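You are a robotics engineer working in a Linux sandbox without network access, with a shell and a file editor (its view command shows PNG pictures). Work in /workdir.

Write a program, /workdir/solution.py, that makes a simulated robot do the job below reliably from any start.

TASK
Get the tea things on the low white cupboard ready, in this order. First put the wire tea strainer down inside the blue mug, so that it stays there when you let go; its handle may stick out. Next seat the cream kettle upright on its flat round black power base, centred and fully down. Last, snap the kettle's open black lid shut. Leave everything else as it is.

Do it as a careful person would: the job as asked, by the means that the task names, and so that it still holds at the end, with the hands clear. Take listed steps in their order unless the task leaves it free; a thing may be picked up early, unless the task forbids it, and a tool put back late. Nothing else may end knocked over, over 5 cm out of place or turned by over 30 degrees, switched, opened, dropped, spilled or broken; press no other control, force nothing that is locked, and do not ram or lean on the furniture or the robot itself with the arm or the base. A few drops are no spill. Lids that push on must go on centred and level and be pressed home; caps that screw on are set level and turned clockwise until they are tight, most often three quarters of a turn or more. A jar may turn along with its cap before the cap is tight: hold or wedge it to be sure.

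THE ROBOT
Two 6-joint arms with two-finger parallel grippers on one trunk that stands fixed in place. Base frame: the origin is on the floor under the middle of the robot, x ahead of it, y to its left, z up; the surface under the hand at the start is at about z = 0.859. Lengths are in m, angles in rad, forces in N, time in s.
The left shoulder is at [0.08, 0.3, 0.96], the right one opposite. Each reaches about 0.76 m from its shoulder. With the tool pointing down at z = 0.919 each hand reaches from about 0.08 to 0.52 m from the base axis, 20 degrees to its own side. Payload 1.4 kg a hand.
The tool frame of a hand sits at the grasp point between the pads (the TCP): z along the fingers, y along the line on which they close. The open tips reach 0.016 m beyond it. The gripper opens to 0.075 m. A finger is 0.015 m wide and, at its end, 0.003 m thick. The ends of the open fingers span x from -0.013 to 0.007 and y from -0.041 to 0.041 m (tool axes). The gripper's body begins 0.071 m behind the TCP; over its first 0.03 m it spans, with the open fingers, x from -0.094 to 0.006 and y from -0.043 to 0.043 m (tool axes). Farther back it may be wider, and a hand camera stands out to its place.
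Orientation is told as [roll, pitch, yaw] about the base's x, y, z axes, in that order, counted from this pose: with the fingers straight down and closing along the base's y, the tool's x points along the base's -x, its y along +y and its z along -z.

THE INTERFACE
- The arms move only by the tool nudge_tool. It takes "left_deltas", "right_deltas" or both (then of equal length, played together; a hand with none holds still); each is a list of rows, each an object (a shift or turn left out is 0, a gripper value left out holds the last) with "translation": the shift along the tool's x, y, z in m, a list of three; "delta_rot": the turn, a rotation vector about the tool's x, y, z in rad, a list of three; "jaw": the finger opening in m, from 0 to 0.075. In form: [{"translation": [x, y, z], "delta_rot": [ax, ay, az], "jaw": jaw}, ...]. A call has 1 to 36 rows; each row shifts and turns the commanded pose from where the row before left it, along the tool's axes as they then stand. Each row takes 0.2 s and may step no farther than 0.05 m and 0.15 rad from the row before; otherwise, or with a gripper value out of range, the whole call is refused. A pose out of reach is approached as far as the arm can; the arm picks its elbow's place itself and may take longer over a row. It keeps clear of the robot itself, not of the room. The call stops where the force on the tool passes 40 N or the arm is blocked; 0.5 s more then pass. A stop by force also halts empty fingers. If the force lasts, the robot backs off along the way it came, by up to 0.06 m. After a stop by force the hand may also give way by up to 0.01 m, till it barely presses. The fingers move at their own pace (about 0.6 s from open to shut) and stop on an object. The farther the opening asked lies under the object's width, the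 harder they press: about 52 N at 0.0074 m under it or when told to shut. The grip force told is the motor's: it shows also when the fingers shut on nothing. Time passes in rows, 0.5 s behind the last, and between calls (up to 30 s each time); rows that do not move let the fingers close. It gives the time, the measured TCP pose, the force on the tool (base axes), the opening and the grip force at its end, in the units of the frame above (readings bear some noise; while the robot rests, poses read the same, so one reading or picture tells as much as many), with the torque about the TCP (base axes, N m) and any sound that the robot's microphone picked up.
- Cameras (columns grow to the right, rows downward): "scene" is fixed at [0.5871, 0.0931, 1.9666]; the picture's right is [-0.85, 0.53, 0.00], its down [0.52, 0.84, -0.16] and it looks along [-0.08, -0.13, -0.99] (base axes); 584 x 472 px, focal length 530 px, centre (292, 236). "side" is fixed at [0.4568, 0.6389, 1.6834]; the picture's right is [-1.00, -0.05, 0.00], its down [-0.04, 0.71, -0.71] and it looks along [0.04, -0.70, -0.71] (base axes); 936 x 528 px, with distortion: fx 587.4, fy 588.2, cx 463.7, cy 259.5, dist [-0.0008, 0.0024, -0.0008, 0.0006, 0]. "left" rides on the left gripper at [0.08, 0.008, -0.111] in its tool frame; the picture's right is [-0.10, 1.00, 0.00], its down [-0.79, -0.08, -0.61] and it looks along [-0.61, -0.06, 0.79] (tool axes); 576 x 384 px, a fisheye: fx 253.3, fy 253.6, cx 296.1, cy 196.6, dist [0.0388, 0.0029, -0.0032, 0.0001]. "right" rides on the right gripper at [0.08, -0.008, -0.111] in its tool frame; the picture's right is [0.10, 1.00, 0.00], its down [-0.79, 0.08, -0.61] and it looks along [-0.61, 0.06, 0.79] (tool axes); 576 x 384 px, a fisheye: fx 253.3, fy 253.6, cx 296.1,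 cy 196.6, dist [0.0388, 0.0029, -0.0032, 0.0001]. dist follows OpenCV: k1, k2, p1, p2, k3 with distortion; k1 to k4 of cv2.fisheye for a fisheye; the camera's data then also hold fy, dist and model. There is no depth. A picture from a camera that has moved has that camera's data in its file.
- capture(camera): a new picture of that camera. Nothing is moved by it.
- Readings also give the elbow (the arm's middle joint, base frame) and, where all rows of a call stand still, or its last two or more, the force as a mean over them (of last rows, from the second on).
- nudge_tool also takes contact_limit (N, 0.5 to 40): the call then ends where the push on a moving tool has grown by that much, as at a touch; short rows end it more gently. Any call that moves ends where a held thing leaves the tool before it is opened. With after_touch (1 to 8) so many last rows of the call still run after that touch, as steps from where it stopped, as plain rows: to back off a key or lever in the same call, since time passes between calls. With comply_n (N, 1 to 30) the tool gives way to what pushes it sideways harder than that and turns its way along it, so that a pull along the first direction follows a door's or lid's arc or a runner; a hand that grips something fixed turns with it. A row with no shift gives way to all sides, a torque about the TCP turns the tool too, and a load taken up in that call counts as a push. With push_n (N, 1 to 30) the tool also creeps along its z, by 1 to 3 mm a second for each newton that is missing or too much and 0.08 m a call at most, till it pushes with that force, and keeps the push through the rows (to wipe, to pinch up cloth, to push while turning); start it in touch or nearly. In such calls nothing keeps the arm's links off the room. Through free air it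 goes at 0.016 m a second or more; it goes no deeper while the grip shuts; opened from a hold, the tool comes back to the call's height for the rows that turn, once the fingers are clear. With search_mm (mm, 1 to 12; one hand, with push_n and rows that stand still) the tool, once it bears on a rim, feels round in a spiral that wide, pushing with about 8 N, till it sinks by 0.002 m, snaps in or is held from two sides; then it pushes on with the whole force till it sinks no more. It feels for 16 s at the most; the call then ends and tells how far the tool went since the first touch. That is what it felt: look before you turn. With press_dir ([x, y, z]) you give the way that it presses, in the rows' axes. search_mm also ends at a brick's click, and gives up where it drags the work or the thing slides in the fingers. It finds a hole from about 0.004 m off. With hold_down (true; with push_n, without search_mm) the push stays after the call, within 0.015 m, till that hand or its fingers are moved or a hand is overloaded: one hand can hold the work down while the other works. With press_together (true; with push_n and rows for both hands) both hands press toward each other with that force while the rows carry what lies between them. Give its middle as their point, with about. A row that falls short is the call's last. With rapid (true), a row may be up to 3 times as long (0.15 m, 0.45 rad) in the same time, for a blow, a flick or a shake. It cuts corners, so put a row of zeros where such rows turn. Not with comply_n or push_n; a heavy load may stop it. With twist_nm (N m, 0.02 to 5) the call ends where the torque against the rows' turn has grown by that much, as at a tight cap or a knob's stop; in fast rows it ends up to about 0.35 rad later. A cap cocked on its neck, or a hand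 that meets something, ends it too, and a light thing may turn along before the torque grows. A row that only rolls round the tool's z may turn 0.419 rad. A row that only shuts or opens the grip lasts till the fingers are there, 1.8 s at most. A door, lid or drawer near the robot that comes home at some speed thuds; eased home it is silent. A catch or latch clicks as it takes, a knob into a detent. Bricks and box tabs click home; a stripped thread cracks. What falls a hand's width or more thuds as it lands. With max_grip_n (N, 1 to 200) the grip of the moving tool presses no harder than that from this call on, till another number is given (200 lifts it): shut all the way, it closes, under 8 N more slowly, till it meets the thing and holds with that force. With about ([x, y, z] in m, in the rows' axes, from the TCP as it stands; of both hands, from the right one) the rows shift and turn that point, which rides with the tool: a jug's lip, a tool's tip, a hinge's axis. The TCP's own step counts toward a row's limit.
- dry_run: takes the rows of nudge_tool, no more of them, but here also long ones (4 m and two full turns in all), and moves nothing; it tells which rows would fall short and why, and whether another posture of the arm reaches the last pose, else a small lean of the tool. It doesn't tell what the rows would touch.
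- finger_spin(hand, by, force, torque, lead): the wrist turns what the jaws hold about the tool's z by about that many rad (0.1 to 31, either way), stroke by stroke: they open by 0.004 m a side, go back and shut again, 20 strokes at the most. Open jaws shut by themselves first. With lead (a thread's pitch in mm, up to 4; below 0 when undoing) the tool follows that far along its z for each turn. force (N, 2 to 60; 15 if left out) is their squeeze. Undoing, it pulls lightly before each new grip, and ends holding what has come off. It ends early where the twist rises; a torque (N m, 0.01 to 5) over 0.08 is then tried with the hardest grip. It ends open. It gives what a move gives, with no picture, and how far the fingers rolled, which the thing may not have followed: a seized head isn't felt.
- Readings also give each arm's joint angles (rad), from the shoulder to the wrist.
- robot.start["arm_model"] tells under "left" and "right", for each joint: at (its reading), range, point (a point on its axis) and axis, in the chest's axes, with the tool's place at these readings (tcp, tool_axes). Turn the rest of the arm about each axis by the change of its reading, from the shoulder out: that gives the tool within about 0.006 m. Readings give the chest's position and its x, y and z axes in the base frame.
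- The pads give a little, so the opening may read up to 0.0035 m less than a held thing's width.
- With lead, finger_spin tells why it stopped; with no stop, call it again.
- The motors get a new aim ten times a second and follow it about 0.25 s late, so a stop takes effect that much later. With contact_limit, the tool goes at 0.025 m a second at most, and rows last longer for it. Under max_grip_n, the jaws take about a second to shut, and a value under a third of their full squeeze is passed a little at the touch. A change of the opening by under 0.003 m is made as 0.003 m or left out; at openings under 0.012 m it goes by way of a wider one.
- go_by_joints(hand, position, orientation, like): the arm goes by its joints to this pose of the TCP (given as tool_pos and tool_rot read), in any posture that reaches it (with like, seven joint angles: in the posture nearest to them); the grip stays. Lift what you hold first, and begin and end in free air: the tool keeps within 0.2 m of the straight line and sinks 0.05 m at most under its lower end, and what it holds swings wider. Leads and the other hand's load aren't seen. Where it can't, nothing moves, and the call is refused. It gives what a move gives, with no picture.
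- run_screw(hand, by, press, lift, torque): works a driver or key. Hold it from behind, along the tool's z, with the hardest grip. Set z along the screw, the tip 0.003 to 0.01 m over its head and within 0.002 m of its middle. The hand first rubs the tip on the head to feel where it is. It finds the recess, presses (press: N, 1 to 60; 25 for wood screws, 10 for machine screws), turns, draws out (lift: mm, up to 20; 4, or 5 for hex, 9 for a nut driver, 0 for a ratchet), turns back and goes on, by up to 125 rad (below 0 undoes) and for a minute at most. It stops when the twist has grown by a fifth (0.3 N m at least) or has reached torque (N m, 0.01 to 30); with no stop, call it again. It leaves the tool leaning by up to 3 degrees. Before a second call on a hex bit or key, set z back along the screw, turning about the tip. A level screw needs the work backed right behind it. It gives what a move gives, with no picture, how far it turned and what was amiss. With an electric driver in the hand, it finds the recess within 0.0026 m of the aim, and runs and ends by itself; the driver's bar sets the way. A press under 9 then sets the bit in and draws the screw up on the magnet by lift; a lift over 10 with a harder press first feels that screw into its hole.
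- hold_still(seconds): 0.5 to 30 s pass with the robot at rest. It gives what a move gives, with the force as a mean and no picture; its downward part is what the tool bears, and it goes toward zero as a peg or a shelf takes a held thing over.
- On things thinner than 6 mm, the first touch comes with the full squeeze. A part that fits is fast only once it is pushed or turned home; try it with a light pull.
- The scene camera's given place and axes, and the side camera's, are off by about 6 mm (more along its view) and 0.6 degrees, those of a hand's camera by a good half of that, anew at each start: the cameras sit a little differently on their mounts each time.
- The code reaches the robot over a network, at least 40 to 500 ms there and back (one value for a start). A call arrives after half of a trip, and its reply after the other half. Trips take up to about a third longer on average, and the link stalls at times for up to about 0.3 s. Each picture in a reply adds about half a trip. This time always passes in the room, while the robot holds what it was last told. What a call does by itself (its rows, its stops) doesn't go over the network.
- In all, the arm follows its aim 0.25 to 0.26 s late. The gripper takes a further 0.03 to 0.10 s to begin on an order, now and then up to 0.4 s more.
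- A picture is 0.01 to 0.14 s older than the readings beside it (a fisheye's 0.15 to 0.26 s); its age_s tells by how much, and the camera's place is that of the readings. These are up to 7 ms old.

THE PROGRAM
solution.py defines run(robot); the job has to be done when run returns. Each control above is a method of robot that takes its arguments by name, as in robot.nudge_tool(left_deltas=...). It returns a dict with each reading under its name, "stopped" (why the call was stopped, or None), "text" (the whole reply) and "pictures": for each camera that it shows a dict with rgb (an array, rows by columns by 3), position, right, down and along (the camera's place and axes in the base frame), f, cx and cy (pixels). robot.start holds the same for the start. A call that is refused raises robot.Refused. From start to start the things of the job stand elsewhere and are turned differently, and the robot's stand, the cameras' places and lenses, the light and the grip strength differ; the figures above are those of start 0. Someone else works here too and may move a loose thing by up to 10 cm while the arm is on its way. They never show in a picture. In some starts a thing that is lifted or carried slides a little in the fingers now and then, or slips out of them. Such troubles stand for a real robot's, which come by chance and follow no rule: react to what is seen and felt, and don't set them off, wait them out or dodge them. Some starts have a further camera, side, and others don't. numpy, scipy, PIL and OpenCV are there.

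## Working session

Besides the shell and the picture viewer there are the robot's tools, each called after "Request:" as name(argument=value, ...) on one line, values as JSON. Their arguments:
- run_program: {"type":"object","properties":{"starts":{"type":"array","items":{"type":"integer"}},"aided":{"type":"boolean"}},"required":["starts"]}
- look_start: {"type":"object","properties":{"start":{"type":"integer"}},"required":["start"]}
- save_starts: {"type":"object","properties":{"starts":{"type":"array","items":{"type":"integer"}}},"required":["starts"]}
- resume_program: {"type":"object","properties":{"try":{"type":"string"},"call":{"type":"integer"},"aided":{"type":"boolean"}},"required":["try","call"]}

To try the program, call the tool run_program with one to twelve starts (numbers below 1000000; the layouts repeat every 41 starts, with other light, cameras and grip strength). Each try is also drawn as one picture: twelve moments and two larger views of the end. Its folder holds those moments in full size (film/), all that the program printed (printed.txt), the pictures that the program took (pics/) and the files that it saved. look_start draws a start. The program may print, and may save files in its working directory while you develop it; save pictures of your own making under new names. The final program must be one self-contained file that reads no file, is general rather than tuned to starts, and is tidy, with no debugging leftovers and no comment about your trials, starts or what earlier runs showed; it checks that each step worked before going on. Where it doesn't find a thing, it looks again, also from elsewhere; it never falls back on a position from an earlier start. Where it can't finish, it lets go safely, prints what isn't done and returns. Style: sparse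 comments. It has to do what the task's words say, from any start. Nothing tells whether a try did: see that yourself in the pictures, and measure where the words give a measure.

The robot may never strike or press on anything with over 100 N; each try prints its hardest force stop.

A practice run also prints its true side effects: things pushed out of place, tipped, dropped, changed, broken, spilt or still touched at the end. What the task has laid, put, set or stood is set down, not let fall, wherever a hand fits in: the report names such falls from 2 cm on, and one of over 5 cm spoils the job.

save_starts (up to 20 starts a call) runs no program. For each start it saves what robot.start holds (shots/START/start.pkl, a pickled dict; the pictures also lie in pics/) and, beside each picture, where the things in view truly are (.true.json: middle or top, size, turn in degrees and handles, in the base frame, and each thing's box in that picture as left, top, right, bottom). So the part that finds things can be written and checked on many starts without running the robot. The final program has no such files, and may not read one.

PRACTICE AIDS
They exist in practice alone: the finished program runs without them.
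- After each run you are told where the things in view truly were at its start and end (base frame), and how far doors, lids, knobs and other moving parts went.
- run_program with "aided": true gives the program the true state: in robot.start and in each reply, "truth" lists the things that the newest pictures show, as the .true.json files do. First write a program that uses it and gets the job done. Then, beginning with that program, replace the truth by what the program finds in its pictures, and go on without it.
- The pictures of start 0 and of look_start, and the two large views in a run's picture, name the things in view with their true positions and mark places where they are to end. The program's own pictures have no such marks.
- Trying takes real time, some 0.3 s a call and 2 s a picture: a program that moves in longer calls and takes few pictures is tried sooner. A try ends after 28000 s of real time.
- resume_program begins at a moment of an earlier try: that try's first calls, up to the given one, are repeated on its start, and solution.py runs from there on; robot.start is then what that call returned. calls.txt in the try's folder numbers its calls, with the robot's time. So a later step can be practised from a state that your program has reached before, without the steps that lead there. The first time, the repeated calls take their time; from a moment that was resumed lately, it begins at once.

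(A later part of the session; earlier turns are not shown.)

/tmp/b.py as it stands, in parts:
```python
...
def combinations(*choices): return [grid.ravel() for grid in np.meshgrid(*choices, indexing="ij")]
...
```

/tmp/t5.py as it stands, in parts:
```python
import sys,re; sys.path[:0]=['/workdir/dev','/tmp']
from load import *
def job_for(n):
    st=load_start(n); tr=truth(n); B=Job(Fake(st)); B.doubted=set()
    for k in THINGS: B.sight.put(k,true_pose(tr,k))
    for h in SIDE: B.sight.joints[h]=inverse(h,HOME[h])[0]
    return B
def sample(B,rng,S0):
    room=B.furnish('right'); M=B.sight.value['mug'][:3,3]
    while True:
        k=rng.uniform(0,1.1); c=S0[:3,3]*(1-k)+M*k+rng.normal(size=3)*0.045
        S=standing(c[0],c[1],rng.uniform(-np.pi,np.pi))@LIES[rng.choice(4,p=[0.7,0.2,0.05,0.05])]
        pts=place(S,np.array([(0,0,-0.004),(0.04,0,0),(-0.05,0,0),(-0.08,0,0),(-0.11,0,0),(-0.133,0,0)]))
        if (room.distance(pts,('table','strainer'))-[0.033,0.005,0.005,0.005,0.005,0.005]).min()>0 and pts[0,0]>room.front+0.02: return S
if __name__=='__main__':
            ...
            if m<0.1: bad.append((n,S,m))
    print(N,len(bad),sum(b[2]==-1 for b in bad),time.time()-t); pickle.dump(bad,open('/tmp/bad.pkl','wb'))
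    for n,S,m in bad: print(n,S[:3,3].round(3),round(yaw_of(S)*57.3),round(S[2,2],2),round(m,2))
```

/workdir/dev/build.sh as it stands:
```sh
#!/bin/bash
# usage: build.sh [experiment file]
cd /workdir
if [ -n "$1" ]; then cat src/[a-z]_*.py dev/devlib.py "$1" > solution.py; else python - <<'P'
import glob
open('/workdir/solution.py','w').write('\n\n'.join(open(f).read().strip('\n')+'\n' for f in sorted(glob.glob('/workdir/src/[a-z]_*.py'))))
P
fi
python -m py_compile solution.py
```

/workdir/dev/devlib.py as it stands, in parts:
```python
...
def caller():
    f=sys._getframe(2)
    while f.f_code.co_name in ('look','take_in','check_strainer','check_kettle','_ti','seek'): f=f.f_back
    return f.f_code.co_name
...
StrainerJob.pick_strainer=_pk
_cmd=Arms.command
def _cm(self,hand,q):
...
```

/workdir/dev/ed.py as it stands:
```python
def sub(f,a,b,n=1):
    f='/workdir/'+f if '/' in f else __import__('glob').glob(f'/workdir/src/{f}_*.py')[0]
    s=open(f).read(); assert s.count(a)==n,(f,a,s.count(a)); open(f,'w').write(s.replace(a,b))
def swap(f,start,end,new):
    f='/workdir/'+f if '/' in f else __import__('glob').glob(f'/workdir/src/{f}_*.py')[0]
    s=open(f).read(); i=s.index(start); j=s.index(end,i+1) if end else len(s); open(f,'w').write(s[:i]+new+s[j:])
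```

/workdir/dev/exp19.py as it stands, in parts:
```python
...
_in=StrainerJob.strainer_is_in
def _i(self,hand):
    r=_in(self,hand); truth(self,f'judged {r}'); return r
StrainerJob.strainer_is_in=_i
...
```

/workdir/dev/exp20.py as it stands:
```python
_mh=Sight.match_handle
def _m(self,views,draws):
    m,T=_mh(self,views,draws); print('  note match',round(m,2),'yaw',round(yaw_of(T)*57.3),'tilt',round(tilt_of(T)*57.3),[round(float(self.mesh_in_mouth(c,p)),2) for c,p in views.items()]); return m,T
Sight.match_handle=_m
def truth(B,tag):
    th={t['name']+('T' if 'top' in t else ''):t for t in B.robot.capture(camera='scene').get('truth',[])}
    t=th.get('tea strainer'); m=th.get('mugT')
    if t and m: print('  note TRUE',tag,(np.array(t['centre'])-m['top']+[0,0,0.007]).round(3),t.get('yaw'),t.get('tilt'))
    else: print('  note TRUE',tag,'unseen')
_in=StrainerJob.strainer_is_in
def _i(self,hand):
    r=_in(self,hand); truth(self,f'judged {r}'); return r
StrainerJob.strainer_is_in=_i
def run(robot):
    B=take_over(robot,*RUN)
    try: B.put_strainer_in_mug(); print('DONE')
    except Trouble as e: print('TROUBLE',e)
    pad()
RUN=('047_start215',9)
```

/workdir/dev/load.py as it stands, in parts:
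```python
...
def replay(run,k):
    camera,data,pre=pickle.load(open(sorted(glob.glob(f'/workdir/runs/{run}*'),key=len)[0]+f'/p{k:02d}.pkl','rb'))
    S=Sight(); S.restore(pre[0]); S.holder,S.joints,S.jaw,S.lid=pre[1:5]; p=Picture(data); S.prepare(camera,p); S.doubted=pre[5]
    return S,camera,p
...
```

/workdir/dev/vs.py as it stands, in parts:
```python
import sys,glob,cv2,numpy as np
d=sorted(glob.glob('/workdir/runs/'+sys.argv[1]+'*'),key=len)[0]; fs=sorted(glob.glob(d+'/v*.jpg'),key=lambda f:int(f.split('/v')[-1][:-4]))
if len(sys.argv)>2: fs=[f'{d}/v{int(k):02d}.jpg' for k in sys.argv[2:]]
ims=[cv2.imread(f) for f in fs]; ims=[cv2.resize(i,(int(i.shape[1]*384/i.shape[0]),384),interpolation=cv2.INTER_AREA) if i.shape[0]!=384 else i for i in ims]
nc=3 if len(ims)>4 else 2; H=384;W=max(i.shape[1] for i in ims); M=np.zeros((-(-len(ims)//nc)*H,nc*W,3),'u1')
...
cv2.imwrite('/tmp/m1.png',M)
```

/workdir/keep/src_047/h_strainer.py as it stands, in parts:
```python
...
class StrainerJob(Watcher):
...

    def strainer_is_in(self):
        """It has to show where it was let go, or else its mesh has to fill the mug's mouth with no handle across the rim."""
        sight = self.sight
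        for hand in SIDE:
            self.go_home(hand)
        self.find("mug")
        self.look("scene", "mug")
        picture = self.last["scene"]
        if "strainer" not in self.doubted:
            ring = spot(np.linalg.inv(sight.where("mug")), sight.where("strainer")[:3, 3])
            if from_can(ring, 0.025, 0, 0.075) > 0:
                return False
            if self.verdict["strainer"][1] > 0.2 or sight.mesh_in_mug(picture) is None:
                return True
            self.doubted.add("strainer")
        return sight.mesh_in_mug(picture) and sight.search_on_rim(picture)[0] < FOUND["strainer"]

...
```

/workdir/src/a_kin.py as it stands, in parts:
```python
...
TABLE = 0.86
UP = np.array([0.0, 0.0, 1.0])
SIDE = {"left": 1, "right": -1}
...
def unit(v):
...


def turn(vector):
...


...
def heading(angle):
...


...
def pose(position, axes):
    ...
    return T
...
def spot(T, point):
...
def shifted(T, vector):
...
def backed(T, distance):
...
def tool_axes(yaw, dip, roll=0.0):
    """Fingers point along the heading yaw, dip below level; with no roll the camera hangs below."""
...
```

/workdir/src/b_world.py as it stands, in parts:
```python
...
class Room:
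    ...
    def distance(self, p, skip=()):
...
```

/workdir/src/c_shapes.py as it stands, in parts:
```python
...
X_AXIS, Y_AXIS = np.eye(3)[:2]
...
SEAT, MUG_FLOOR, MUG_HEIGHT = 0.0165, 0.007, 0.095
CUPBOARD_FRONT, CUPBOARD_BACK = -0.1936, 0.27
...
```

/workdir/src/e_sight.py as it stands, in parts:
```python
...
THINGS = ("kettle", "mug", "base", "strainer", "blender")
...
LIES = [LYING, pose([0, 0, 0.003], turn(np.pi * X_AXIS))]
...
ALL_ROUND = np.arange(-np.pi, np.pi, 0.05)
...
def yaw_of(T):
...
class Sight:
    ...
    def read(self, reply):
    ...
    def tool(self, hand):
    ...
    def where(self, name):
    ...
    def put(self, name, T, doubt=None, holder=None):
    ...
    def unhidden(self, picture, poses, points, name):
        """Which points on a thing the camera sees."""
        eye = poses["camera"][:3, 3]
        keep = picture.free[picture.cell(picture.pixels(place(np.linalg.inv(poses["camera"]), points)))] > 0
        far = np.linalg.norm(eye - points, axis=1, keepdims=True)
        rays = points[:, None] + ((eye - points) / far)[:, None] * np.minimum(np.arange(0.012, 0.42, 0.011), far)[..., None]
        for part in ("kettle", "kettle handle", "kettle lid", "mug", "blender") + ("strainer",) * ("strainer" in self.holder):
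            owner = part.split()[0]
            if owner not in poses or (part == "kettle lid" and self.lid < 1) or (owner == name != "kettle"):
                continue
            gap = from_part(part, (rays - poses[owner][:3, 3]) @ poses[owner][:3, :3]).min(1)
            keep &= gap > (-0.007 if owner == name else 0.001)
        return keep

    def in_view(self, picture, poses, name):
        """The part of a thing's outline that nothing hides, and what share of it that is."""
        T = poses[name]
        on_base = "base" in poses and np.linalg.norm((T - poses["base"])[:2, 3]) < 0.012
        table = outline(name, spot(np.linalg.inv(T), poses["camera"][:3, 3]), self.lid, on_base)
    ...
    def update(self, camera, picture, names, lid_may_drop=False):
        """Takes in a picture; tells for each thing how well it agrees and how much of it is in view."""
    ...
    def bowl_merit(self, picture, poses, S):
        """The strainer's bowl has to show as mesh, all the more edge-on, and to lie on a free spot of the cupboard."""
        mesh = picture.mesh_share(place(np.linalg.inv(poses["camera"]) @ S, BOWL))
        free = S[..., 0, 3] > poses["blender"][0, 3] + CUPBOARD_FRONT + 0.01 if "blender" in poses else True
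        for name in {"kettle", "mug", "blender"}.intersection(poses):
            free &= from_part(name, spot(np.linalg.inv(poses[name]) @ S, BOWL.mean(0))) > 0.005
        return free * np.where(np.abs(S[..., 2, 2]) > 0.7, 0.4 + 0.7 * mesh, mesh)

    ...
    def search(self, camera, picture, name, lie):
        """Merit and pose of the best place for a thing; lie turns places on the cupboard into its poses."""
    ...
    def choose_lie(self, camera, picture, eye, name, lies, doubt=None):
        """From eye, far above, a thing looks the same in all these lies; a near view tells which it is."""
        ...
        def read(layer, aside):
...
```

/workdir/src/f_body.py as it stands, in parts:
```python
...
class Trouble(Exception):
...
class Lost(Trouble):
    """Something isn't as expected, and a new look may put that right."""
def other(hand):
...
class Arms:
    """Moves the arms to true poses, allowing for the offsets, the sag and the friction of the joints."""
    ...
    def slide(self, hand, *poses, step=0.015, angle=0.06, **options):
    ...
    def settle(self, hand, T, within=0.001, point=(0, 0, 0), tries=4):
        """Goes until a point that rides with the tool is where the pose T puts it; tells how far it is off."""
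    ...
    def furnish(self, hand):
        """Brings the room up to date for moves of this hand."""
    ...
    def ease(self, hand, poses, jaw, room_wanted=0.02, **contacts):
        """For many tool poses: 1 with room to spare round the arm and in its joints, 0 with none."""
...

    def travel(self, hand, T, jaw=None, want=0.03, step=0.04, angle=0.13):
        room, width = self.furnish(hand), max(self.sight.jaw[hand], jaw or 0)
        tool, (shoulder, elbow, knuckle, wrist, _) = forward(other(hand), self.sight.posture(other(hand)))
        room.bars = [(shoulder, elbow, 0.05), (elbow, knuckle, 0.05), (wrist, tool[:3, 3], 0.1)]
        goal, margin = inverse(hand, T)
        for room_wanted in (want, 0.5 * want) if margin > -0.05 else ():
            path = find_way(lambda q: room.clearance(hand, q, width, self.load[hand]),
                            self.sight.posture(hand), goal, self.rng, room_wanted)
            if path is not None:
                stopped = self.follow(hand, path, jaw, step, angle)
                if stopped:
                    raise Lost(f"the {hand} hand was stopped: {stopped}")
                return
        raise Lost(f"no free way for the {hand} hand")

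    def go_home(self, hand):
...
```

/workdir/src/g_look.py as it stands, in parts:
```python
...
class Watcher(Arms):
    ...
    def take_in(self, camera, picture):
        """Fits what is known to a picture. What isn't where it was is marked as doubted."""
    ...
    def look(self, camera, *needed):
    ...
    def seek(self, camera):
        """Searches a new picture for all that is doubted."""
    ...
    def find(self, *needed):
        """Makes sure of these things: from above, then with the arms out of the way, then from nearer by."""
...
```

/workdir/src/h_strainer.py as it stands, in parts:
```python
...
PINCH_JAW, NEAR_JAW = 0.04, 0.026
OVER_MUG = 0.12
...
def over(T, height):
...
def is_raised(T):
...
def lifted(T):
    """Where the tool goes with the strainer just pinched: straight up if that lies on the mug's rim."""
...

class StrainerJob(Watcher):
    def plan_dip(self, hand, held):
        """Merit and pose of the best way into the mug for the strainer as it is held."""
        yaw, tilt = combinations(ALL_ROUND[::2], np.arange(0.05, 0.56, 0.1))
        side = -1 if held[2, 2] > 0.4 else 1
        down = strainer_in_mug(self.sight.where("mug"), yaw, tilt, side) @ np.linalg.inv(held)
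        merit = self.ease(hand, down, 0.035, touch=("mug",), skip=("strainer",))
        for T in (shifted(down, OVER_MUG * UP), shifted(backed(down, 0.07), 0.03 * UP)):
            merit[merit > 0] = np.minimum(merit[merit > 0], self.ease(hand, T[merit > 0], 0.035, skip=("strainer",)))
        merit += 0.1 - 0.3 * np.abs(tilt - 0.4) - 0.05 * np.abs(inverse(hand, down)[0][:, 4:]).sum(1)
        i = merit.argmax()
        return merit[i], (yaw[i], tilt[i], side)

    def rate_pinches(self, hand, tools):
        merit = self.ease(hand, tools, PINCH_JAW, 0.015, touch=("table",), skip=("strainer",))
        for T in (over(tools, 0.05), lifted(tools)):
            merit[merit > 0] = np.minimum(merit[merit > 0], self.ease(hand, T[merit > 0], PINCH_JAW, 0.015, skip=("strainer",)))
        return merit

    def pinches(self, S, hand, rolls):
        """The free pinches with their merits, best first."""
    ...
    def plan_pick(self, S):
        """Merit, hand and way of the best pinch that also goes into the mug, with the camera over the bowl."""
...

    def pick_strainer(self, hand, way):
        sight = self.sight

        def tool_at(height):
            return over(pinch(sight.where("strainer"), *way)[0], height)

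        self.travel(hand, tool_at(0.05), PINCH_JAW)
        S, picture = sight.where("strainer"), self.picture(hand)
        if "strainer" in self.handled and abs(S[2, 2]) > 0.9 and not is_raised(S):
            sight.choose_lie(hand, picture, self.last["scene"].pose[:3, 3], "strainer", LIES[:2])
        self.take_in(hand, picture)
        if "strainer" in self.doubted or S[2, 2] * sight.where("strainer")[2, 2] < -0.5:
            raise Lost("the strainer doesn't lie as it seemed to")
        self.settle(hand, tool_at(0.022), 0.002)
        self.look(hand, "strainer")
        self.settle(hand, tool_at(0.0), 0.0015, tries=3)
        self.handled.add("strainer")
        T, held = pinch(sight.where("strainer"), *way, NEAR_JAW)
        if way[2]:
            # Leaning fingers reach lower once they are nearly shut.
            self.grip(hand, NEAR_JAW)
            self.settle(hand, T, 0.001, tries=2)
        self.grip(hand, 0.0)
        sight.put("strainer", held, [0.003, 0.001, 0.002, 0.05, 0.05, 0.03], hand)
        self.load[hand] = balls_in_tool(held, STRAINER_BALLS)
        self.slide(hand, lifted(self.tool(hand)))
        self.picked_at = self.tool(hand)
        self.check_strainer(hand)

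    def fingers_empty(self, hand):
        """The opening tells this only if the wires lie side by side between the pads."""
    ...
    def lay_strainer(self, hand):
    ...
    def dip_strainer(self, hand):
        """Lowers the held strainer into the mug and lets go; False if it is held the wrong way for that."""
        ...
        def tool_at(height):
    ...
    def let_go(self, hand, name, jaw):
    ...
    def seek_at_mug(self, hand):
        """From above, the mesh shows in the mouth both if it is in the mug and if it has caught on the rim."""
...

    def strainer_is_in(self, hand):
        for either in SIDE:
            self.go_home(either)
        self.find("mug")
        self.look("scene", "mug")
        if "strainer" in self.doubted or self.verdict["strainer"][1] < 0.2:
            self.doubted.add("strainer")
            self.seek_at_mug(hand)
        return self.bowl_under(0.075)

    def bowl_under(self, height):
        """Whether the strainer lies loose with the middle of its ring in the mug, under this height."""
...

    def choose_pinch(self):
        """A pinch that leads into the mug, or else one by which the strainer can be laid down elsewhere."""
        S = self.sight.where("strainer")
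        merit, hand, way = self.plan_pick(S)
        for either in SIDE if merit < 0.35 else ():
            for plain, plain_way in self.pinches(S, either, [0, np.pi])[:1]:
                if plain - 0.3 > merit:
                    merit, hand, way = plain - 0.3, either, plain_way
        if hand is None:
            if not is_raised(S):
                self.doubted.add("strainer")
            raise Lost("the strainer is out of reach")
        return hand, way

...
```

```bash
cd /workdir; export OMP_NUM_THREADS=1; python - <<'P'
import sys; sys.path.insert(0,'dev')
from ed import *
sub('h','''    def pick_strainer(self, hand, way):
''','''    def plan_drag(self, hand, S):
        """Merit, tool axes and shift for drawing the strainer out of a corner; its handle trails behind."""
        room = self.furnish(hand)
        yaw, dip, roll = self.rng.uniform([-np.pi, 0.6, -0.3], [np.pi, 1.57, 0.3], (1500, 3)).T
        axes = tool_axes(yaw, dip, roll + np.pi * self.rng.integers(2, size=len(roll)))
        if abs(S[2, 2]) < 0.7:
            axes = axes[np.abs(axes[:, :, 1] @ S[:3, 2]) > 0.85]
        tools, jaw = at_bowl(S, axes)

        def rate(T):
            return self.ease(hand, T, jaw, 0.012, touch=("table",), skip=("strainer",))

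        merit = np.minimum(rate(tools), rate(over(tools, 0.07)))
        good = np.argsort(-merit - 0.1 * tools[:, 0, 2])[:30]
        i, way, length = combinations(good, ALL_ROUND[::6], [0.05, 0.09, 0.13, 0.17])
        shift, merit, tail = length[:, None] * heading(way), merit[i], spot(S, -0.13 * X_AXIS)
        for share in np.arange(1, 7) / 6:
            bowl = S[:3, 3] + share * shift
            tail = bowl + 0.13 * unit(tail - bowl)
            points = np.stack([bowl + k * (tail - bowl) for k in (0, 0.35, 0.65, 1)], 1)
            gaps = np.minimum(room.distance(points, ("table", "strainer")), points[..., 0] - room.front) - [0.033, 0.005, 0.005, 0.005]
            merit = np.minimum(merit, 0.5 + gaps.min(1) / 0.012)
            merit[merit > 0] = np.minimum(merit[merit > 0], rate(shifted(tools[i], share * shift)[merit > 0]))
        merit = np.minimum(merit, gaps[:, 2] / 0.08) - 0.5 * length
        return merit.max(), axes[i[merit.argmax()]], shift[merit.argmax()]

    def drag_strainer(self, hand, axes, shift):
        T, jaw = at_bowl(self.sight.where("strainer"), axes)
        self.travel(hand, over(T, 0.07), jaw)
        self.look_at_strainer(hand)
        T = at_bowl(self.sight.where("strainer"), axes)[0]
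        self.settle(hand, over(T, 0.04), 0.002, tries=2)
        self.settle(hand, T, 0.003, tries=2)
        self.handled.add("strainer")
        self.doubted.add("strainer")
        self.slide(hand, shifted(T, shift), step=0.01)
        self.slide(hand, over(self.tool(hand), 0.07))

    def look_at_strainer(self, hand):
        sight = self.sight
        S, picture = sight.where("strainer"), self.picture(hand)
        if "strainer" in self.handled and abs(S[2, 2]) > 0.9 and not is_raised(S):
            sight.choose_lie(hand, picture, self.last["scene"].pose[:3, 3], "strainer", LIES[:2])
        self.take_in(hand, picture)
        if "strainer" in self.doubted or S[2, 2] * sight.where("strainer")[2, 2] < -0.5:
            raise Lost("the strainer doesn't lie as it seemed to")

    def pick_strainer(self, hand, way):
''')
sub('h','''        S, picture = sight.where("strainer"), self.picture(hand)
        if "strainer" in self.handled and abs(S[2, 2]) > 0.9 and not is_raised(S):
            sight.choose_lie(hand, picture, self.last["scene"].pose[:3, 3], "strainer", LIES[:2])
        self.take_in(hand, picture)
        if "strainer" in self.doubted or S[2, 2] * sight.where("strainer")[2, 2] < -0.5:
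            raise Lost("the strainer doesn't lie as it seemed to")
        self.settle(hand, tool_at(0.022), 0.002)
        self.look(hand, "strainer")
''','''        self.look_at_strainer(hand)
        self.settle(hand, tool_at(0.022), 0.002)
        if not is_raised(sight.where("strainer")):
            self.look(hand, "strainer")
''')
sub('h','''class StrainerJob(Watcher):
''','''def at_bowl(S, axes):
    """Tool poses and an opening that put the fingertips in the bowl if that is open upward, or else astride it."""
    x, y, _ = spot(S, -0.016 * UP)
    height, jaw = (0.016, 0.012) if S[2, 2] > 0.7 else (0.02, 0.05)
    return backed(pose([x, y, TABLE + height], axes), 0.016), jaw


class StrainerJob(Watcher):
''')
P
cat > /tmp/t6.py <<'P'
import sys,re; sys.path[:0]=['/workdir/dev','/tmp']
from t5 import *
bad=pickle.load(open('/tmp/bad.pkl','rb'))
for n,S,m in bad:
    B=job_for(n); B.sight.put('strainer',S); t=time.time()
    (mer,ax,sh),hand=max([(B.plan_drag(h,S),h) for h in SIDE],key=lambda r:r[0][0]); t=time.time()-t
    tail=spot(S,-0.13*X_AXIS)
    for k in np.arange(1,21)/20:
        bowl=S[:3,3]+k*sh; tail=bowl+0.13*unit(tail-bowl)
    d=bowl-tail; S2=pose(bowl,turn(UP*(np.arctan2(d[1],d[0])-yaw_of(S)))@S[:3,:3]); B.sight.put('strainer',S2)
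    m2=max([p[0] for h in SIDE for p in B.pinches(S2,h,[0,np.pi])[:1]]+[-1])
    print(n,S[:3,3].round(3),round(yaw_of(S)*57.3),round(S[2,2],1),round(m,2),'|',hand,round(mer,2),'z',ax[:,2].round(1),'shift',sh[:2].round(2),'after',round(m2,2),f'{t:.1f}s')
P
python /tmp/t6.py
```

```text
0 [ 0.666 -0.096  0.894] 113 0.3 -1 | left -0.83 z [ 0.5 -0.6 -0.6] shift [-0.05 -0.  ] after -1 0.1s
0 [ 0.705 -0.161  0.893] 114 1.0 -1 | right 0.92 z [ 0.7  0.  -0.7] shift [-0.16  0.05] after 0.71 0.3s
0 [ 0.717 -0.145  0.894] 109 0.3 -1 | left -0.83 z [ 0.5 -0.6 -0.6] shift [-0.05 -0.  ] after -1 0.1s
1 [ 0.47  -0.171  0.863] -130 -1.0 -1 | left 0.72 z [ 0.6 -0.4 -0.6] shift [-0.08 -0.1 ] after 0.94 0.8s
2 [ 0.526 -0.121  0.863] -166 -1.0 -1 | left 0.78 z [ 0.8 -0.1 -0.6] shift [-0.11 -0.07] after 0.91 0.5s
2 [ 0.539 -0.146  0.893] 144 1.0 -0.19 | left 0.86 z [ 0.7 -0.3 -0.7] shift [-0.12 -0.04] after 0.91 0.5s
3 [ 0.487 -0.113  0.893] 140 1.0 -0.09 | left 0.53 z [ 0.8 -0.1 -0.7] shift [-0.07 -0.05] after 0.82 0.7s
4 [ 0.464 -0.179  0.893] -114 1.0 -0.06 | left 0.78 z [ 0.7 -0.3 -0.7] shift [-0.03  0.08] after 0.91 0.7s
4 [ 0.479 -0.205  0.893] -101 1.0 -0.12 | left 0.76 z [ 0.6 -0.4 -0.6] shift [-0.03  0.08] after 0.91 0.5s
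6 [ 0.718 -0.271  0.893] -9 1.0 -1 | right -0.12 z [ 0.7 -0.1 -0.7] shift [-0.05 -0.  ] after 0.53 0.1s
6 [ 0.504 -0.276  0.863] -175 -1.0 -0.08 | right 0.72 z [ 0.8 -0.1 -0.6] shift [-0.04  0.03] after 0.85 0.5s
6 [ 0.678 -0.093  0.893] -87 1.0 -1 | right -0.31 z [ 0.3  0.7 -0.6] shift [-0.05 -0.  ] after -1 0.1s
7 [ 0.52  -0.136  0.893] 147 1.0 -1 | left 0.58 z [ 0.7 -0.3 -0.7] shift [-0.09 -0.  ] after 0.82 0.5s
7 [ 0.496 -0.118  0.893] 147 1.0 -1 | left 0.52 z [ 0.8 -0.1 -0.7] shift [-0.09 -0.03] after 0.85 0.7s
9 [ 0.535 -0.15   0.894] -54 0.3 0.09 | right -0.14 z [ 0.2 -0.1 -1. ] shift [-0.05 -0.  ] after 0.76 0.1s
9 [ 0.445 -0.166  0.893] 70 1.0 -0.11 | left 0.94 z [ 0.8 -0.1 -0.7] shift [-0.01  0.13] after 0.98 0.8s
10 [ 0.531 -0.225  0.893] -117 1.0 -1 | right 0.52 z [ 0.8 -0.1 -0.6] shift [-0.03  0.08] after 0.79 0.4s
11 [ 0.619 -0.091  0.863] -97 -1.0 -1 | right -0.32 z [ 0.2  0.4 -0.9] shift [-0.05 -0.  ] after -1 0.1s
13 [ 0.503 -0.361  0.893] 99 1.0 -0.02 | right 0.73 z [ 0.8 -0.1 -0.6] shift [-0.01  0.17] after 0.89 0.4s
17 [ 0.487 -0.108  0.893] -156 1.0 -1 | right 0.89 z [ 0.8 -0.1 -0.6] shift [-0.06 -0.16] after 0.94 0.7s
17 [ 0.529 -0.119  0.893] -150 1.0 -1 | left 0.79 z [ 0.7 -0.3 -0.7] shift [-0.11 -0.07] after 0.88 0.5s
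18 [ 0.478 -0.159  0.893] -163 1.0 -1 | left 0.73 z [ 0.7 -0.3 -0.7] shift [-0.06  0.07] after 0.87 0.8s
19 [ 0.391 -0.132  0.893] 154 1.0 -1 | left 0.47 z [ 0.8  0.1 -0.7] shift [-0.01  0.13] after 0.78 0.8s
```

```bash
cd /workdir; export OMP_NUM_THREADS=1; python - <<'P'
import sys; sys.path.insert(0,'dev')
from ed import *
swap('h','    def choose_pinch(self):',None,'''    def fetch_strainer(self):
        """Takes a pinch that leads into the mug, or else one for laying it down elsewhere, or else drags it clear."""
        S = self.sight.where("strainer")
        merit, hand, way = self.plan_pick(S)
        options = [(merit, self.pick_strainer, hand, way)]
        for hand in SIDE if merit < 0.35 else ():
            options += [(merit - 0.3, self.pick_strainer, hand, way) for merit, way in self.pinches(S, hand, [0, np.pi])[:1]]
            if not is_raised(S):
                merit, way = self.plan_drag(hand, S)
                options.append((0.5 * merit - 0.5, self.drag_strainer, hand, way))
        merit, action, hand, way = max(options, key=lambda option: option[0])
        if merit < -0.5:
            if not is_raised(S):
                self.doubted.add("strainer")
            raise Lost("the strainer is out of reach")
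        self.go_home(other(hand))
        action(hand, way)

    def put_strainer_in_mug(self):
        sight = self.sight
        for attempt in range(24):
            hand = sight.holder.get("strainer")
            if attempt == 3:
                self.handled.add("strainer")
            try:
                if hand and self.fingers_empty(hand):
                    self.let_go(hand, "strainer", PINCH_JAW)
                    self.doubted.add("strainer")
                    self.slide(hand, over(self.tool(hand), 0.03))
                elif hand:
                    if "mug" in self.doubted:
                        self.travel(hand, self.picked_at)
                        self.seek("scene")
                    if self.doubted & {"mug", "strainer"} or not self.dip_strainer(hand):
                        self.lay_strainer(hand)
                elif "strainer" in self.handled and self.strainer_is_in():
                    break
                else:
                    self.find(*THINGS)
                    self.fetch_strainer()
            except Lost as reason:
                print(f"Trying again: {reason}.")
        if not self.bowl_under(MUG_HEIGHT + 0.01):
            raise Trouble("the strainer isn't in the mug")
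        if not self.bowl_under(0.075):
            print("The strainer's bowl hangs in the mug, but its handle and hook rest on the rim.")
        self.watched.discard("strainer")
''')
sub('h','return merit.max(), axes[i[merit.argmax()]], shift[merit.argmax()]','return merit.max(), (axes[i[merit.argmax()]], shift[merit.argmax()])')
sub('h','''    def drag_strainer(self, hand, axes, shift):
''','''    def drag_strainer(self, hand, way):
        axes, shift = way
''')
sub('h','''"""Merit, tool axes and shift for''','''"""Merit and way (tool axes, shift) for''')
sub('h','    def strainer_is_in(self, hand):\n        for either in SIDE:\n            self.go_home(either)','    def strainer_is_in(self):\n        for hand in SIDE:\n            self.go_home(hand)')
sub('h','            self.seek_at_mug(hand)\n','            self.seek_at_mug("right" if self.sight.where("mug")[1, 3] < 0.05 else "left")\n')
for f in ('dev/exp19.py','dev/exp20.py'):
    s=open(f).read().replace('def _i(self,hand)','def _i(self)').replace('_in(self,hand)','_in(self)'); open(f,'w').write(s)
s=open('dev/devlib.py').read()
s=s.replace("_cmd=Arms.command","""_drag=StrainerJob.drag_strainer
def _dg(self,hand,way): print('   pinch: drag',hand,way[0][:,2].round(2),way[1].round(2)); return _drag(self,hand,way)
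StrainerJob.drag_strainer=_dg
_cmd=Arms.command""",1).replace("'check_kettle','_ti','seek')","'check_kettle','_ti','seek','look_at_strainer')")
open('dev/devlib.py','w').write(s)
P
sed -i "s/^RUN=.*/RUN=('050_start215',20)/" dev/exp20.py; dev/build.sh dev/exp20.py; awk '$2>215 && $2<232' runs/050_start215/calls.txt | head
```

```text
103 215.4 s nudge_tool
104 216.5 s hold_still
105 216.7 s capture
106 223.3 s nudge_tool
107 224.4 s nudge_tool
108 225.9 s nudge_tool
109 229.4 s nudge_tool
110 229.5 s capture
111 230.5 s capture
112 230.7 s capture
```

Request:
resume_program(try="050_start215", call=109, aided=true)

```text
start 215: the program ran to its end; ended at 802 s after 223 calls; force stops 0; side effects: none; picture: runs/051_start215/film.png
truly, at the start (base frame, m): tea strainer middle [0.48, -0.277, 0.884], turned 95.0 degrees; mug top [0.602, -0.197, 0.867], turned -3.0 degrees; kettle middle [0.565, 0.018, 0.958], turned -179.0 degrees; kettle base top [0.745, 0.144, 0.877], turned 152.0 degrees; kettle lid middle [0.543, 0.017, 1.116], turned to 82.0 degrees (shut 0.0, open 82.0); kettle switch middle [0.54, 0.114, 0.882], turned to 0.0 degrees (shut 0.0, open 14.0); left cupboard door middle [0.417, 0.154, 0.67], turned to 0.0 degrees (shut 0.0, open 108.0); blender speed dial middle [0.527, -0.34, 0.945], turned to 0.0 degrees (shut 0.0, open 120.0); right cupboard door middle [0.417, -0.294, 0.67], turned to 0.0 degrees (shut 0.0, open 108.0); blender middle [0.62, -0.34, 0.935], turned -90.0 degrees; blender drive middle [0.62, -0.34, 1.006], turned to 0.0 degrees (shut 0.0, open 180.0); kettle base middle [0.745, 0.144, 0.872], turned 152.0 degrees; blender jug middle [0.62, -0.365, 1.113], turned -90.0 degrees; mug middle [0.62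, -0.198, 0.907], turned -3.0 degrees
truly, at the end (base frame, m): tea strainer middle [0.475, -0.117, 0.884], turned 164.0 degrees; mug top [0.602, -0.197, 0.867], turned -3.0 degrees; kettle middle [0.565, 0.018, 0.958], turned -180.0 degrees; kettle base top [0.745, 0.144, 0.877], turned 152.0 degrees; kettle lid middle [0.543, 0.017, 1.116], turned to 81.9 degrees (shut 0.0, open 82.0); blender speed dial middle [0.527, -0.34, 0.945], turned to 0.0 degrees (shut 0.0, open 120.0); mug middle [0.62, -0.198, 0.907], turned -3.0 degrees; blender middle [0.62, -0.34, 0.935], turned -90.0 degrees; blender jug middle [0.62, -0.365, 1.113], turned -90.0 degrees; right cupboard door middle [0.417, -0.294, 0.67], turned to 0.0 degrees (shut 0.0, open 108.0); blender lid middle [0.62, -0.34, 1.222], turned -90.0 degrees; blender cord middle [0.812, -0.24, 0.889]; kettle switch middle [0.54, 0.115, 0.882], turned to 0.0 degrees (shut 0.0, open 14.0); blender plug middle [0.878, -0.2, 1.02], turned -90.0 degrees; kettle base cord middle [0.811, 0.04, 0.891]
truly, parts that move: kettle lid turns from 0 (shut) to 82 (open) degrees: 82 at the start, 81.9 to 82 on the way, 81.9 at the end; kettle switch turns from 0 (shut) to 14 (open) degrees: 0 at the start, 0 to 0 on the way, 0 at the end; left cupboard door turns from 0 (shut) to 108 (open) degrees: 0 at the start, 0 to 0 on the way, 0 at the end; blender speed dial turns from 0 (shut) to 120 (open) degrees: 0 at the start, 0 to 0 on the way, 0 at the end; right cupboard door turns from 0 (shut) to 108 (open) degrees: 0 at the start, 0 to 0 on the way, 0 at the end; blender drive turns from 0 (shut) to 180 (open) degrees: 0 at the start, 0 to 0 on the way, 0 at the end
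                                                                                                                                                                                                                                                                                                                                                                                                                                                                                                                                                                                                                                                                                                                                                                                                                                                                                                                                                                                                                                                                                                                                                                                                                                                                                                                                                                                                                                                                                                                                                                                                                                                                                                                                                                                                                                                                                                                                                                                                                                                                                                                                                                                                                                                                                                                                                                                                                                                                                                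                                                                                                  .
```

```bash
cd /workdir; grep -v '^ *\.$' runs/051_start215/printed.txt | cut -c1-150 | head -48
```

```text
1 t232 s strainer_is_in  DOUBT strainer
  note TRUE judged False [-0.058  0.126  0.024] 154.0 3
2 t232 s find  DOUBT strainer
3 t232 s find 
   pinch: drag left [ 0.75  0.08 -0.65] [-0.03 -0.08 -0.  ]
4 t259 l drag_strainer ba100/2
Trying again: the left hand can't go straight to [ 0.438 -0.141  0.948].
5 t274 s strainer_is_in  DOUBT strainer
  note TRUE judged False [-0.13   0.075  0.024] 156.0 3
6 t274 s find  DOUBT strainer
7 t274 s find 
   pinch right [0.07 2.35 0.   3.14]
8 t296 r pick_strainer  DOUBT strainer
Trying again: the strainer doesn't lie as it seemed to.
9 t304 s strainer_is_in  DOUBT strainer
  note TRUE judged False [-0.13   0.075  0.024] 156.0 3
10 t304 s find  DOUBT strainer
11 t304 s find 
   pinch right [0.07 2.35 0.   3.14]
12 t324 r pick_strainer st57/10
13 t327 r pick_strainer 
14 t335 r pick_strainer st57/3 j0.0 in[ 27   8 -53]
15 t356 s strainer_is_in  DOUBT strainer
  note TRUE judged False [-0.13   0.075  0.024] 156.0 3
16 t356 s find  DOUBT strainer
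17 t356 s find 
   pinch right [0.07 2.35 0.   3.14]
18 t377 r pick_strainer 
19 t382 r pick_strainer 
20 t389 r pick_strainer  DOUBT strainer j0.0 in[ 50   0 -42]
Trying again: the strainer isn't where it was.
21 t408 s strainer_is_in  DOUBT strainer
  note TRUE judged False [-0.13   0.075  0.024] 156.0 3
22 t408 s find  DOUBT strainer
23 t408 s find 
   pinch right [0.07 2.35 0.   3.14]
24 t428 r pick_strainer st60/10
25 t433 r pick_strainer st60/10
26 t440 r pick_strainer st61/2 j0.0 in[ 31   8 -54]
Trying again: no free way for the right hand.
27 t464 s strainer_is_in  DOUBT strainer
  note TRUE judged False [-0.127  0.08   0.024] 164.0 3
28 t464 s find  DOUBT strainer
29 t464 s find 
   pinch right [0.07 2.35 0.   3.14]
30 t486 r pick_strainer st62/10
31 t491 r pick_strainer bl54/3 DOUBT strainer
Trying again: the strainer isn't where it was.
```

```bash
cd /workdir; python dev/vs.py 051_start215 7 8 12 13 18 19
```

```text
(no output)
```

View /tmp/m1.png

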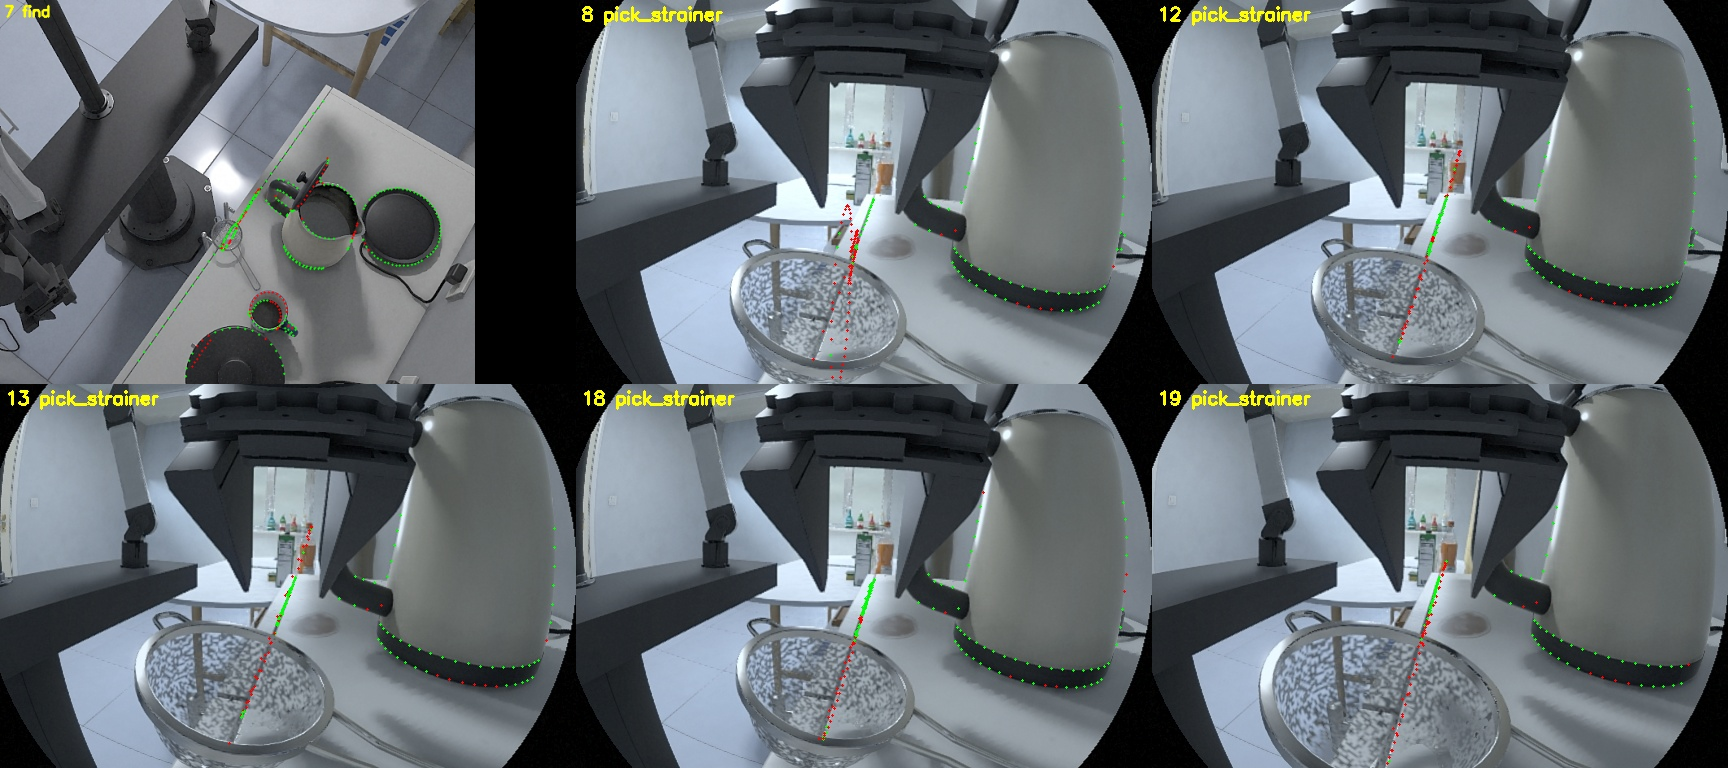

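```bash
cd /workdir; export OMP_NUM_THREADS=1; python - <<'P'
import sys; sys.path.insert(0,'dev')
from ed import *
sub('e','''            keep &= gap > (-0.007 if owner == name else 0.001)
        return keep
''','''            keep &= gap > (-0.007 if owner == name else 0.001)
        if name == "strainer" and name not in self.holder and "blender" in poses:
            # The cupboard's front edge looks like a wire.
            behind = eye[0] + (points[:, 0] - eye[0]) * (eye[2] - TABLE) / np.maximum(eye[2] - points[:, 2], 1e-3)
            keep &= np.abs(behind - poses["blender"][0, 3] - CUPBOARD_FRONT) > 0.006
        return keep
''')
sub('e','CUPBOARD_FRONT + 0.01 if "blender" in poses','CUPBOARD_FRONT if "blender" in poses')
sub('h','''points[..., 0] - room.front) - [0.033''','''points[..., 0] - room.front - 0.02 * share) - [0.033''')
sub('h','''            merit[merit > 0] = np.minimum(merit[merit > 0], rate(shifted(tools[i], share * shift)[merit > 0]))
''','''            T = shifted(tools[i], share * shift)
            for T in (T, over(T, 0.07))[:1 + (share == 1)]:
                merit[merit > 0] = np.minimum(merit[merit > 0], rate(T[merit > 0]))
''')
P
grep -n "CUPBOARD_FRONT" src/*.py | head -3
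cat > /tmp/t7.py <<'P'
import sys,re; sys.path[:0]=['/workdir/dev','/tmp']
from load import *
S,c,p=replay('051_start215',6); S.update(c,p,[n for n in THINGS if n not in S.doubted])
print(S.value['blender'][0,3]+CUPBOARD_FRONT)
for lie in LIES:
    m,T=S.search(c,p,'strainer',lambda T:T@lie); print(round(m,2),T[:3,3].round(3),round(yaw_of(T)*57.3))
P
python /tmp/t7.py; python /tmp/t6.py
```

```text
src/c_shapes.py:10:CUPBOARD_FRONT, CUPBOARD_BACK = -0.1936, 0.27
src/c_shapes.py:147:    parts.append(line((CUPBOARD_FRONT, -0.1, -0.003), (CUPBOARD_FRONT, 0.68, -0.003), X_AXIS, WIRE, 36))
src/e_sight.py:168:            keep &= np.abs(behind - poses["blender"][0, 3] - CUPBOARD_FRONT) > 0.006
0.42877174050303246
1.0 [ 0.432 -0.098  0.893] 156
0.69 [ 0.429 -0.092  0.863] 34
0.67 [ 0.437 -0.082  0.894] 147
0.51 [ 0.444 -0.087  0.894] -29Traceback (most recent call last):
  File "/tmp/t6.py", line 6, in <module>
    (mer,ax,sh),hand=max([(B.plan_drag(h,S),h) for h in SIDE],key=lambda r:r[0][0]); t=time.time()-t
    ^^^^^^^^^^^
ValueError: not enough values to unpack (expected 3, got 2)
```

```bash
cd /workdir; export OMP_NUM_THREADS=1; grep -n "merit > 0\]" src/*.py | cut -c1-60; python - <<'P'
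import sys; sys.path.insert(0,'dev')
from ed import *
sub('f','''    def travel(self''','''    def least_ease(self, merit, hand, stages, *limits, **contacts):
        """Lowers each merit to the ease of its poses at these later stages."""
        for poses in stages:
            merit[merit > 0] = np.minimum(merit[merit > 0], self.ease(hand, poses[merit > 0], *limits, **contacts))
        return merit

    def travel(self''')
sub('h','''        for T in (shifted(down, OVER_MUG * UP), shifted(backed(down, 0.07), 0.03 * UP)):
            merit[merit > 0] = np.minimum(merit[merit > 0], self.ease(hand, T[merit > 0], 0.035, skip=("strainer",)))
''','''        stages = shifted(down, OVER_MUG * UP), shifted(backed(down, 0.07), 0.03 * UP)
        merit = self.least_ease(merit, hand, stages, 0.035, skip=("strainer",))
''')
sub('h','''        for T in (over(tools, 0.05), lifted(tools)):
            merit[merit > 0] = np.minimum(merit[merit > 0], self.ease(hand, T[merit > 0], PINCH_JAW, 0.015, skip=("strainer",)))
        return merit
''','''        return self.least_ease(merit, hand, (over(tools, 0.05), lifted(tools)), PINCH_JAW, 0.015, skip=("strainer",))
''')
swap('h','    def plan_drag(self','    def look_at_strainer(','''    def plan_drag(self, hand, S):
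        """Merit and way (tool axes, shift) for drawing the strainer out of a corner; its handle trails behind."""
        room, contacts = self.furnish(hand), {"touch": ("table",), "skip": ("strainer",)}
        yaw, dip, roll = self.rng.uniform([-np.pi, 0.6, -0.3], [np.pi, 1.57, 0.3], (1500, 3)).T
        axes = tool_axes(yaw, dip, roll + np.pi * self.rng.integers(2, size=len(roll)))
        if abs(S[2, 2]) < 0.7:
            axes = axes[np.abs(axes[:, :, 1] @ S[:3, 2]) > 0.85]
        tools, jaw = at_bowl(S, axes)
        merit = self.least_ease(np.ones(len(tools)), hand, (tools, over(tools, 0.07)), jaw, 0.012, **contacts)
        i, way, length = combinations(np.argsort(-merit - 0.1 * tools[:, 0, 2])[:30], ALL_ROUND[::6], [0.05, 0.09, 0.13, 0.17])
        shift, merit, tail, stages = length[:, None] * heading(way), merit[i], spot(S, -0.13 * X_AXIS), []
        for share in np.arange(1, 7) / 6:
            bowl = S[:3, 3] + share * shift
            tail = bowl + 0.13 * unit(tail - bowl)
            points = np.stack([bowl + k * (tail - bowl) for k in (0, 0.35, 0.65, 1)], 1)
            gaps = np.minimum(room.distance(points, ("table", "strainer")), points[..., 0] - room.front - 0.02 * share)
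            merit = np.minimum(merit, 0.5 + (gaps - [0.033, 0.005, 0.005, 0.005]).min(1) / 0.012)
            stages.append(shifted(tools[i], share * shift))
        merit = self.least_ease(merit, hand, [*stages, over(stages[-1], 0.07)], jaw, 0.012, **contacts)
        merit = np.minimum(merit, room.distance(points[:, 2], ("table", "strainer")) / 0.08) - 0.5 * length
        return merit.max(), (axes[i[merit.argmax()]], shift[merit.argmax()])

    def drag_strainer(self, hand, way):
        sight, (axes, shift) = self.sight, way
        T, jaw = at_bowl(sight.where("strainer"), axes)
        self.travel(hand, over(T, 0.07), jaw)
        self.look_at_strainer(hand)
        T = at_bowl(sight.where("strainer"), axes)[0]
        self.settle(hand, over(T, 0.04), 0.002, tries=2)
        self.settle(hand, T, 0.003, tries=2)
        self.handled.add("strainer")
        self.doubted.add("strainer")
        sight.put("strainer", shifted(sight.where("strainer"), shift))
        self.slide(hand, shifted(T, shift), step=0.01)
        self.slide(hand, over(self.tool(hand), 0.07))

''')
P
sed -i 's/(mer,ax,sh),hand=/(mer,(ax,sh)),hand=/' /tmp/t6.py; python /tmp/t6.py | cut -c1-140; dev/build.sh dev/exp20.py
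```

```text
src/h_strainer.py:55:            merit[merit > 0] = np.minim
src/h_strainer.py:63:            merit[merit > 0] = np.minim
src/h_strainer.py:127:                merit[merit > 0] = np.
0 [ 0.666 -0.096  0.894] 113 0.3 -1 | left -0.83 z [ 0.5 -0.6 -0.6] shift [-0.05 -0.  ] after -1 0.1s
0 [ 0.705 -0.161  0.893] 114 1.0 -1 | right 0.96 z [ 0.7  0.  -0.7] shift [-0.03  0.04] after -1 0.2s
0 [ 0.717 -0.145  0.894] 109 0.3 -1 | left -0.83 z [ 0.5 -0.6 -0.6] shift [-0.05 -0.  ] after -1 0.1s
1 [ 0.47  -0.171  0.863] -130 -1.0 -1 | left 0.78 z [ 0.6 -0.4 -0.6] shift [-0.08 -0.1 ] after 0.94 0.5s
2 [ 0.526 -0.121  0.863] -166 -1.0 -1 | left 0.75 z [ 0.8  0.  -0.6] shift [-0.09 -0.03] after 0.85 0.3s
2 [ 0.539 -0.146  0.893] 144 1.0 -0.19 | left 0.66 z [ 0.7 -0.3 -0.7] shift [-0.09 -0.  ] after 0.85 0.3s
3 [ 0.487 -0.113  0.893] 140 1.0 -0.09 | left 0.49 z [ 0.8 -0.1 -0.7] shift [-0.04 -0.03] after 0.5 0.4s
4 [ 0.464 -0.179  0.893] -114 1.0 -0.06 | left 0.75 z [ 0.7 -0.3 -0.7] shift [-0.    0.05] after 0.73 0.3s
4 [ 0.479 -0.205  0.893] -101 1.0 -0.12 | left 0.82 z [ 0.6 -0.4 -0.6] shift [-0.03  0.08] after 0.91 0.3s
6 [ 0.718 -0.271  0.893] -9 1.0 -1 | right -0.12 z [ 0.7 -0.1 -0.7] shift [-0.05 -0.  ] after 0.53 0.1s
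6 [ 0.504 -0.276  0.863] -175 -1.0 -0.08 | right 0.57 z [ 0.8 -0.1 -0.6] shift [-0.02  0.05] after 0.85 0.3s
6 [ 0.678 -0.093  0.893] -87 1.0 -1 | right -0.09 z [ 0.7 -0.4 -0.6] shift [-0.05 -0.  ] after -1 0.1s
7 [ 0.52  -0.136  0.893] 147 1.0 -1 | left 0.57 z [ 0.7 -0.3 -0.7] shift [-0.09  0.03] after 0.82 0.3s
7 [ 0.496 -0.118  0.893] 147 1.0 -1 | left 0.47 z [ 0.8 -0.1 -0.7] shift [-0.05 -0.01] after 0.82 0.4s
9 [ 0.535 -0.15   0.894] -54 0.3 0.09 | right -0.03 z [-0.  0. -1.] shift [-0.05 -0.  ] after 0.76 0.1s
9 [ 0.445 -0.166  0.893] 70 1.0 -0.11 | left 0.94 z [ 0.8 -0.1 -0.7] shift [-0.03  0.08] after 0.87 0.5s
10 [ 0.531 -0.225  0.893] -117 1.0 -1 | right 0.58 z [ 0.8 -0.1 -0.6] shift [-0.03  0.08] after 0.79 0.2s
11 [ 0.619 -0.091  0.863] -97 -1.0 -1 | right -0.07 z [ 0.1  0.7 -0.7] shift [ 0.04 -0.03] after -1 0.1s
13 [ 0.503 -0.361  0.893] 99 1.0 -0.02 | right 0.8 z [ 0.8 -0.1 -0.6] shift [-0.01  0.17] after 0.89 0.2s
17 [ 0.487 -0.108  0.893] -156 1.0 -1 | left 0.81 z [ 0.6 -0.4 -0.6] shift [-0.05 -0.12] after 0.91 0.4s
17 [ 0.529 -0.119  0.893] -150 1.0 -1 | right 0.63 z [ 0.7  0.  -0.7] shift [-0.08 -0.1 ] after 0.87 0.3s
18 [ 0.478 -0.159  0.893] -163 1.0 -1 | left 0.67 z [ 0.7 -0.3 -0.7] shift [-0.03  0.08] after 0.71 0.4s
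19 [ 0.391 -0.132  0.893] 154 1.0 -1 | left 0.44 z [ 0.8  0.1 -0.7] shift [-0.01  0.13] after 0.78 0.4s
```

Request:
resume_program(try="050_start215", call=109, aided=true)

```text
start 215: the program ran to its end; ended at 702 s after 184 calls; force stops 0; side effects: none; picture: runs/052_start215/film.png
truly, at the start (base frame, m): tea strainer middle [0.48, -0.277, 0.884], turned 95.0 degrees; mug top [0.602, -0.197, 0.867], turned -3.0 degrees; kettle middle [0.565, 0.018, 0.958], turned -179.0 degrees; kettle base top [0.745, 0.144, 0.877], turned 152.0 degrees; kettle lid middle [0.543, 0.017, 1.116], turned to 82.0 degrees (shut 0.0, open 82.0); kettle switch middle [0.54, 0.114, 0.882], turned to 0.0 degrees (shut 0.0, open 14.0); left cupboard door middle [0.417, 0.154, 0.67], turned to 0.0 degrees (shut 0.0, open 108.0); blender speed dial middle [0.527, -0.34, 0.945], turned to 0.0 degrees (shut 0.0, open 120.0); right cupboard door middle [0.417, -0.294, 0.67], turned to 0.0 degrees (shut 0.0, open 108.0); blender middle [0.62, -0.34, 0.935], turned -90.0 degrees; blender drive middle [0.62, -0.34, 1.006], turned to 0.0 degrees (shut 0.0, open 180.0); kettle base middle [0.745, 0.144, 0.872], turned 152.0 degrees; blender jug middle [0.62, -0.365, 1.113], turned -90.0 degrees; mug middle [0.62, -0.198, 0.907], turned -3.0 degrees
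truly, at the end (base frame, m): tea strainer middle [0.619, -0.192, 0.945], turned -167.0 degrees; mug top [0.598, -0.198, 0.867], turned -4.0 degrees; kettle middle [0.565, 0.018, 0.958], turned -179.0 degrees; kettle base top [0.745, 0.144, 0.877], turned 152.0 degrees; kettle lid middle [0.543, 0.017, 1.116], turned to 82.0 degrees (shut 0.0, open 82.0); blender speed dial middle [0.527, -0.34, 0.945], turned to 0.0 degrees (shut 0.0, open 120.0); blender jug middle [0.62, -0.365, 1.113], turned -90.0 degrees; blender lid middle [0.62, -0.34, 1.222], turned -90.0 degrees; blender drive middle [0.62, -0.34, 1.006], turned to 0.0 degrees (shut 0.0, open 180.0); blender middle [0.62, -0.34, 0.935], turned -90.0 degrees; mug middle [0.615, -0.199, 0.907], turned -4.0 degrees
truly, parts that move: kettle lid turns from 0 (shut) to 82 (open) degrees: 82 at the start, 82 to 82 on the way, 82 at the end; kettle switch turns from 0 (shut) to 14 (open) degrees: 0 at the start, 0 to 0 on the way, 0 at the end; left cupboard door turns from 0 (shut) to 108 (open) degrees: 0 at the start, 0 to 0 on the way, 0 at the end; blender speed dial turns from 0 (shut) to 120 (open) degrees: 0 at the start, 0 to 0 on the way, 0 at the end; right cupboard door turns from 0 (shut) to 108 (open) degrees: 0 at the start, 0 to 0 on the way, 0 at the end; blender drive turns from 0 (shut) to 180 (open) degrees: 0 at the start, 0 to 0 on the way, 0 at the end
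                                                                                                                                                                                                                                                                                                                                                                                                                                                                                                                                                                                                                                                                                                                                                                                                                                                                                                                                                                                                                                                                                                                                                                                                                                                                                                                                                                                                                                                                                                                                                                                                                                                                                                                                                                                                                                                                                                                                                                                                                                                                                                                                                                                                                                                                                                                                                                                                                                                                                                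                                                                                                  .
```

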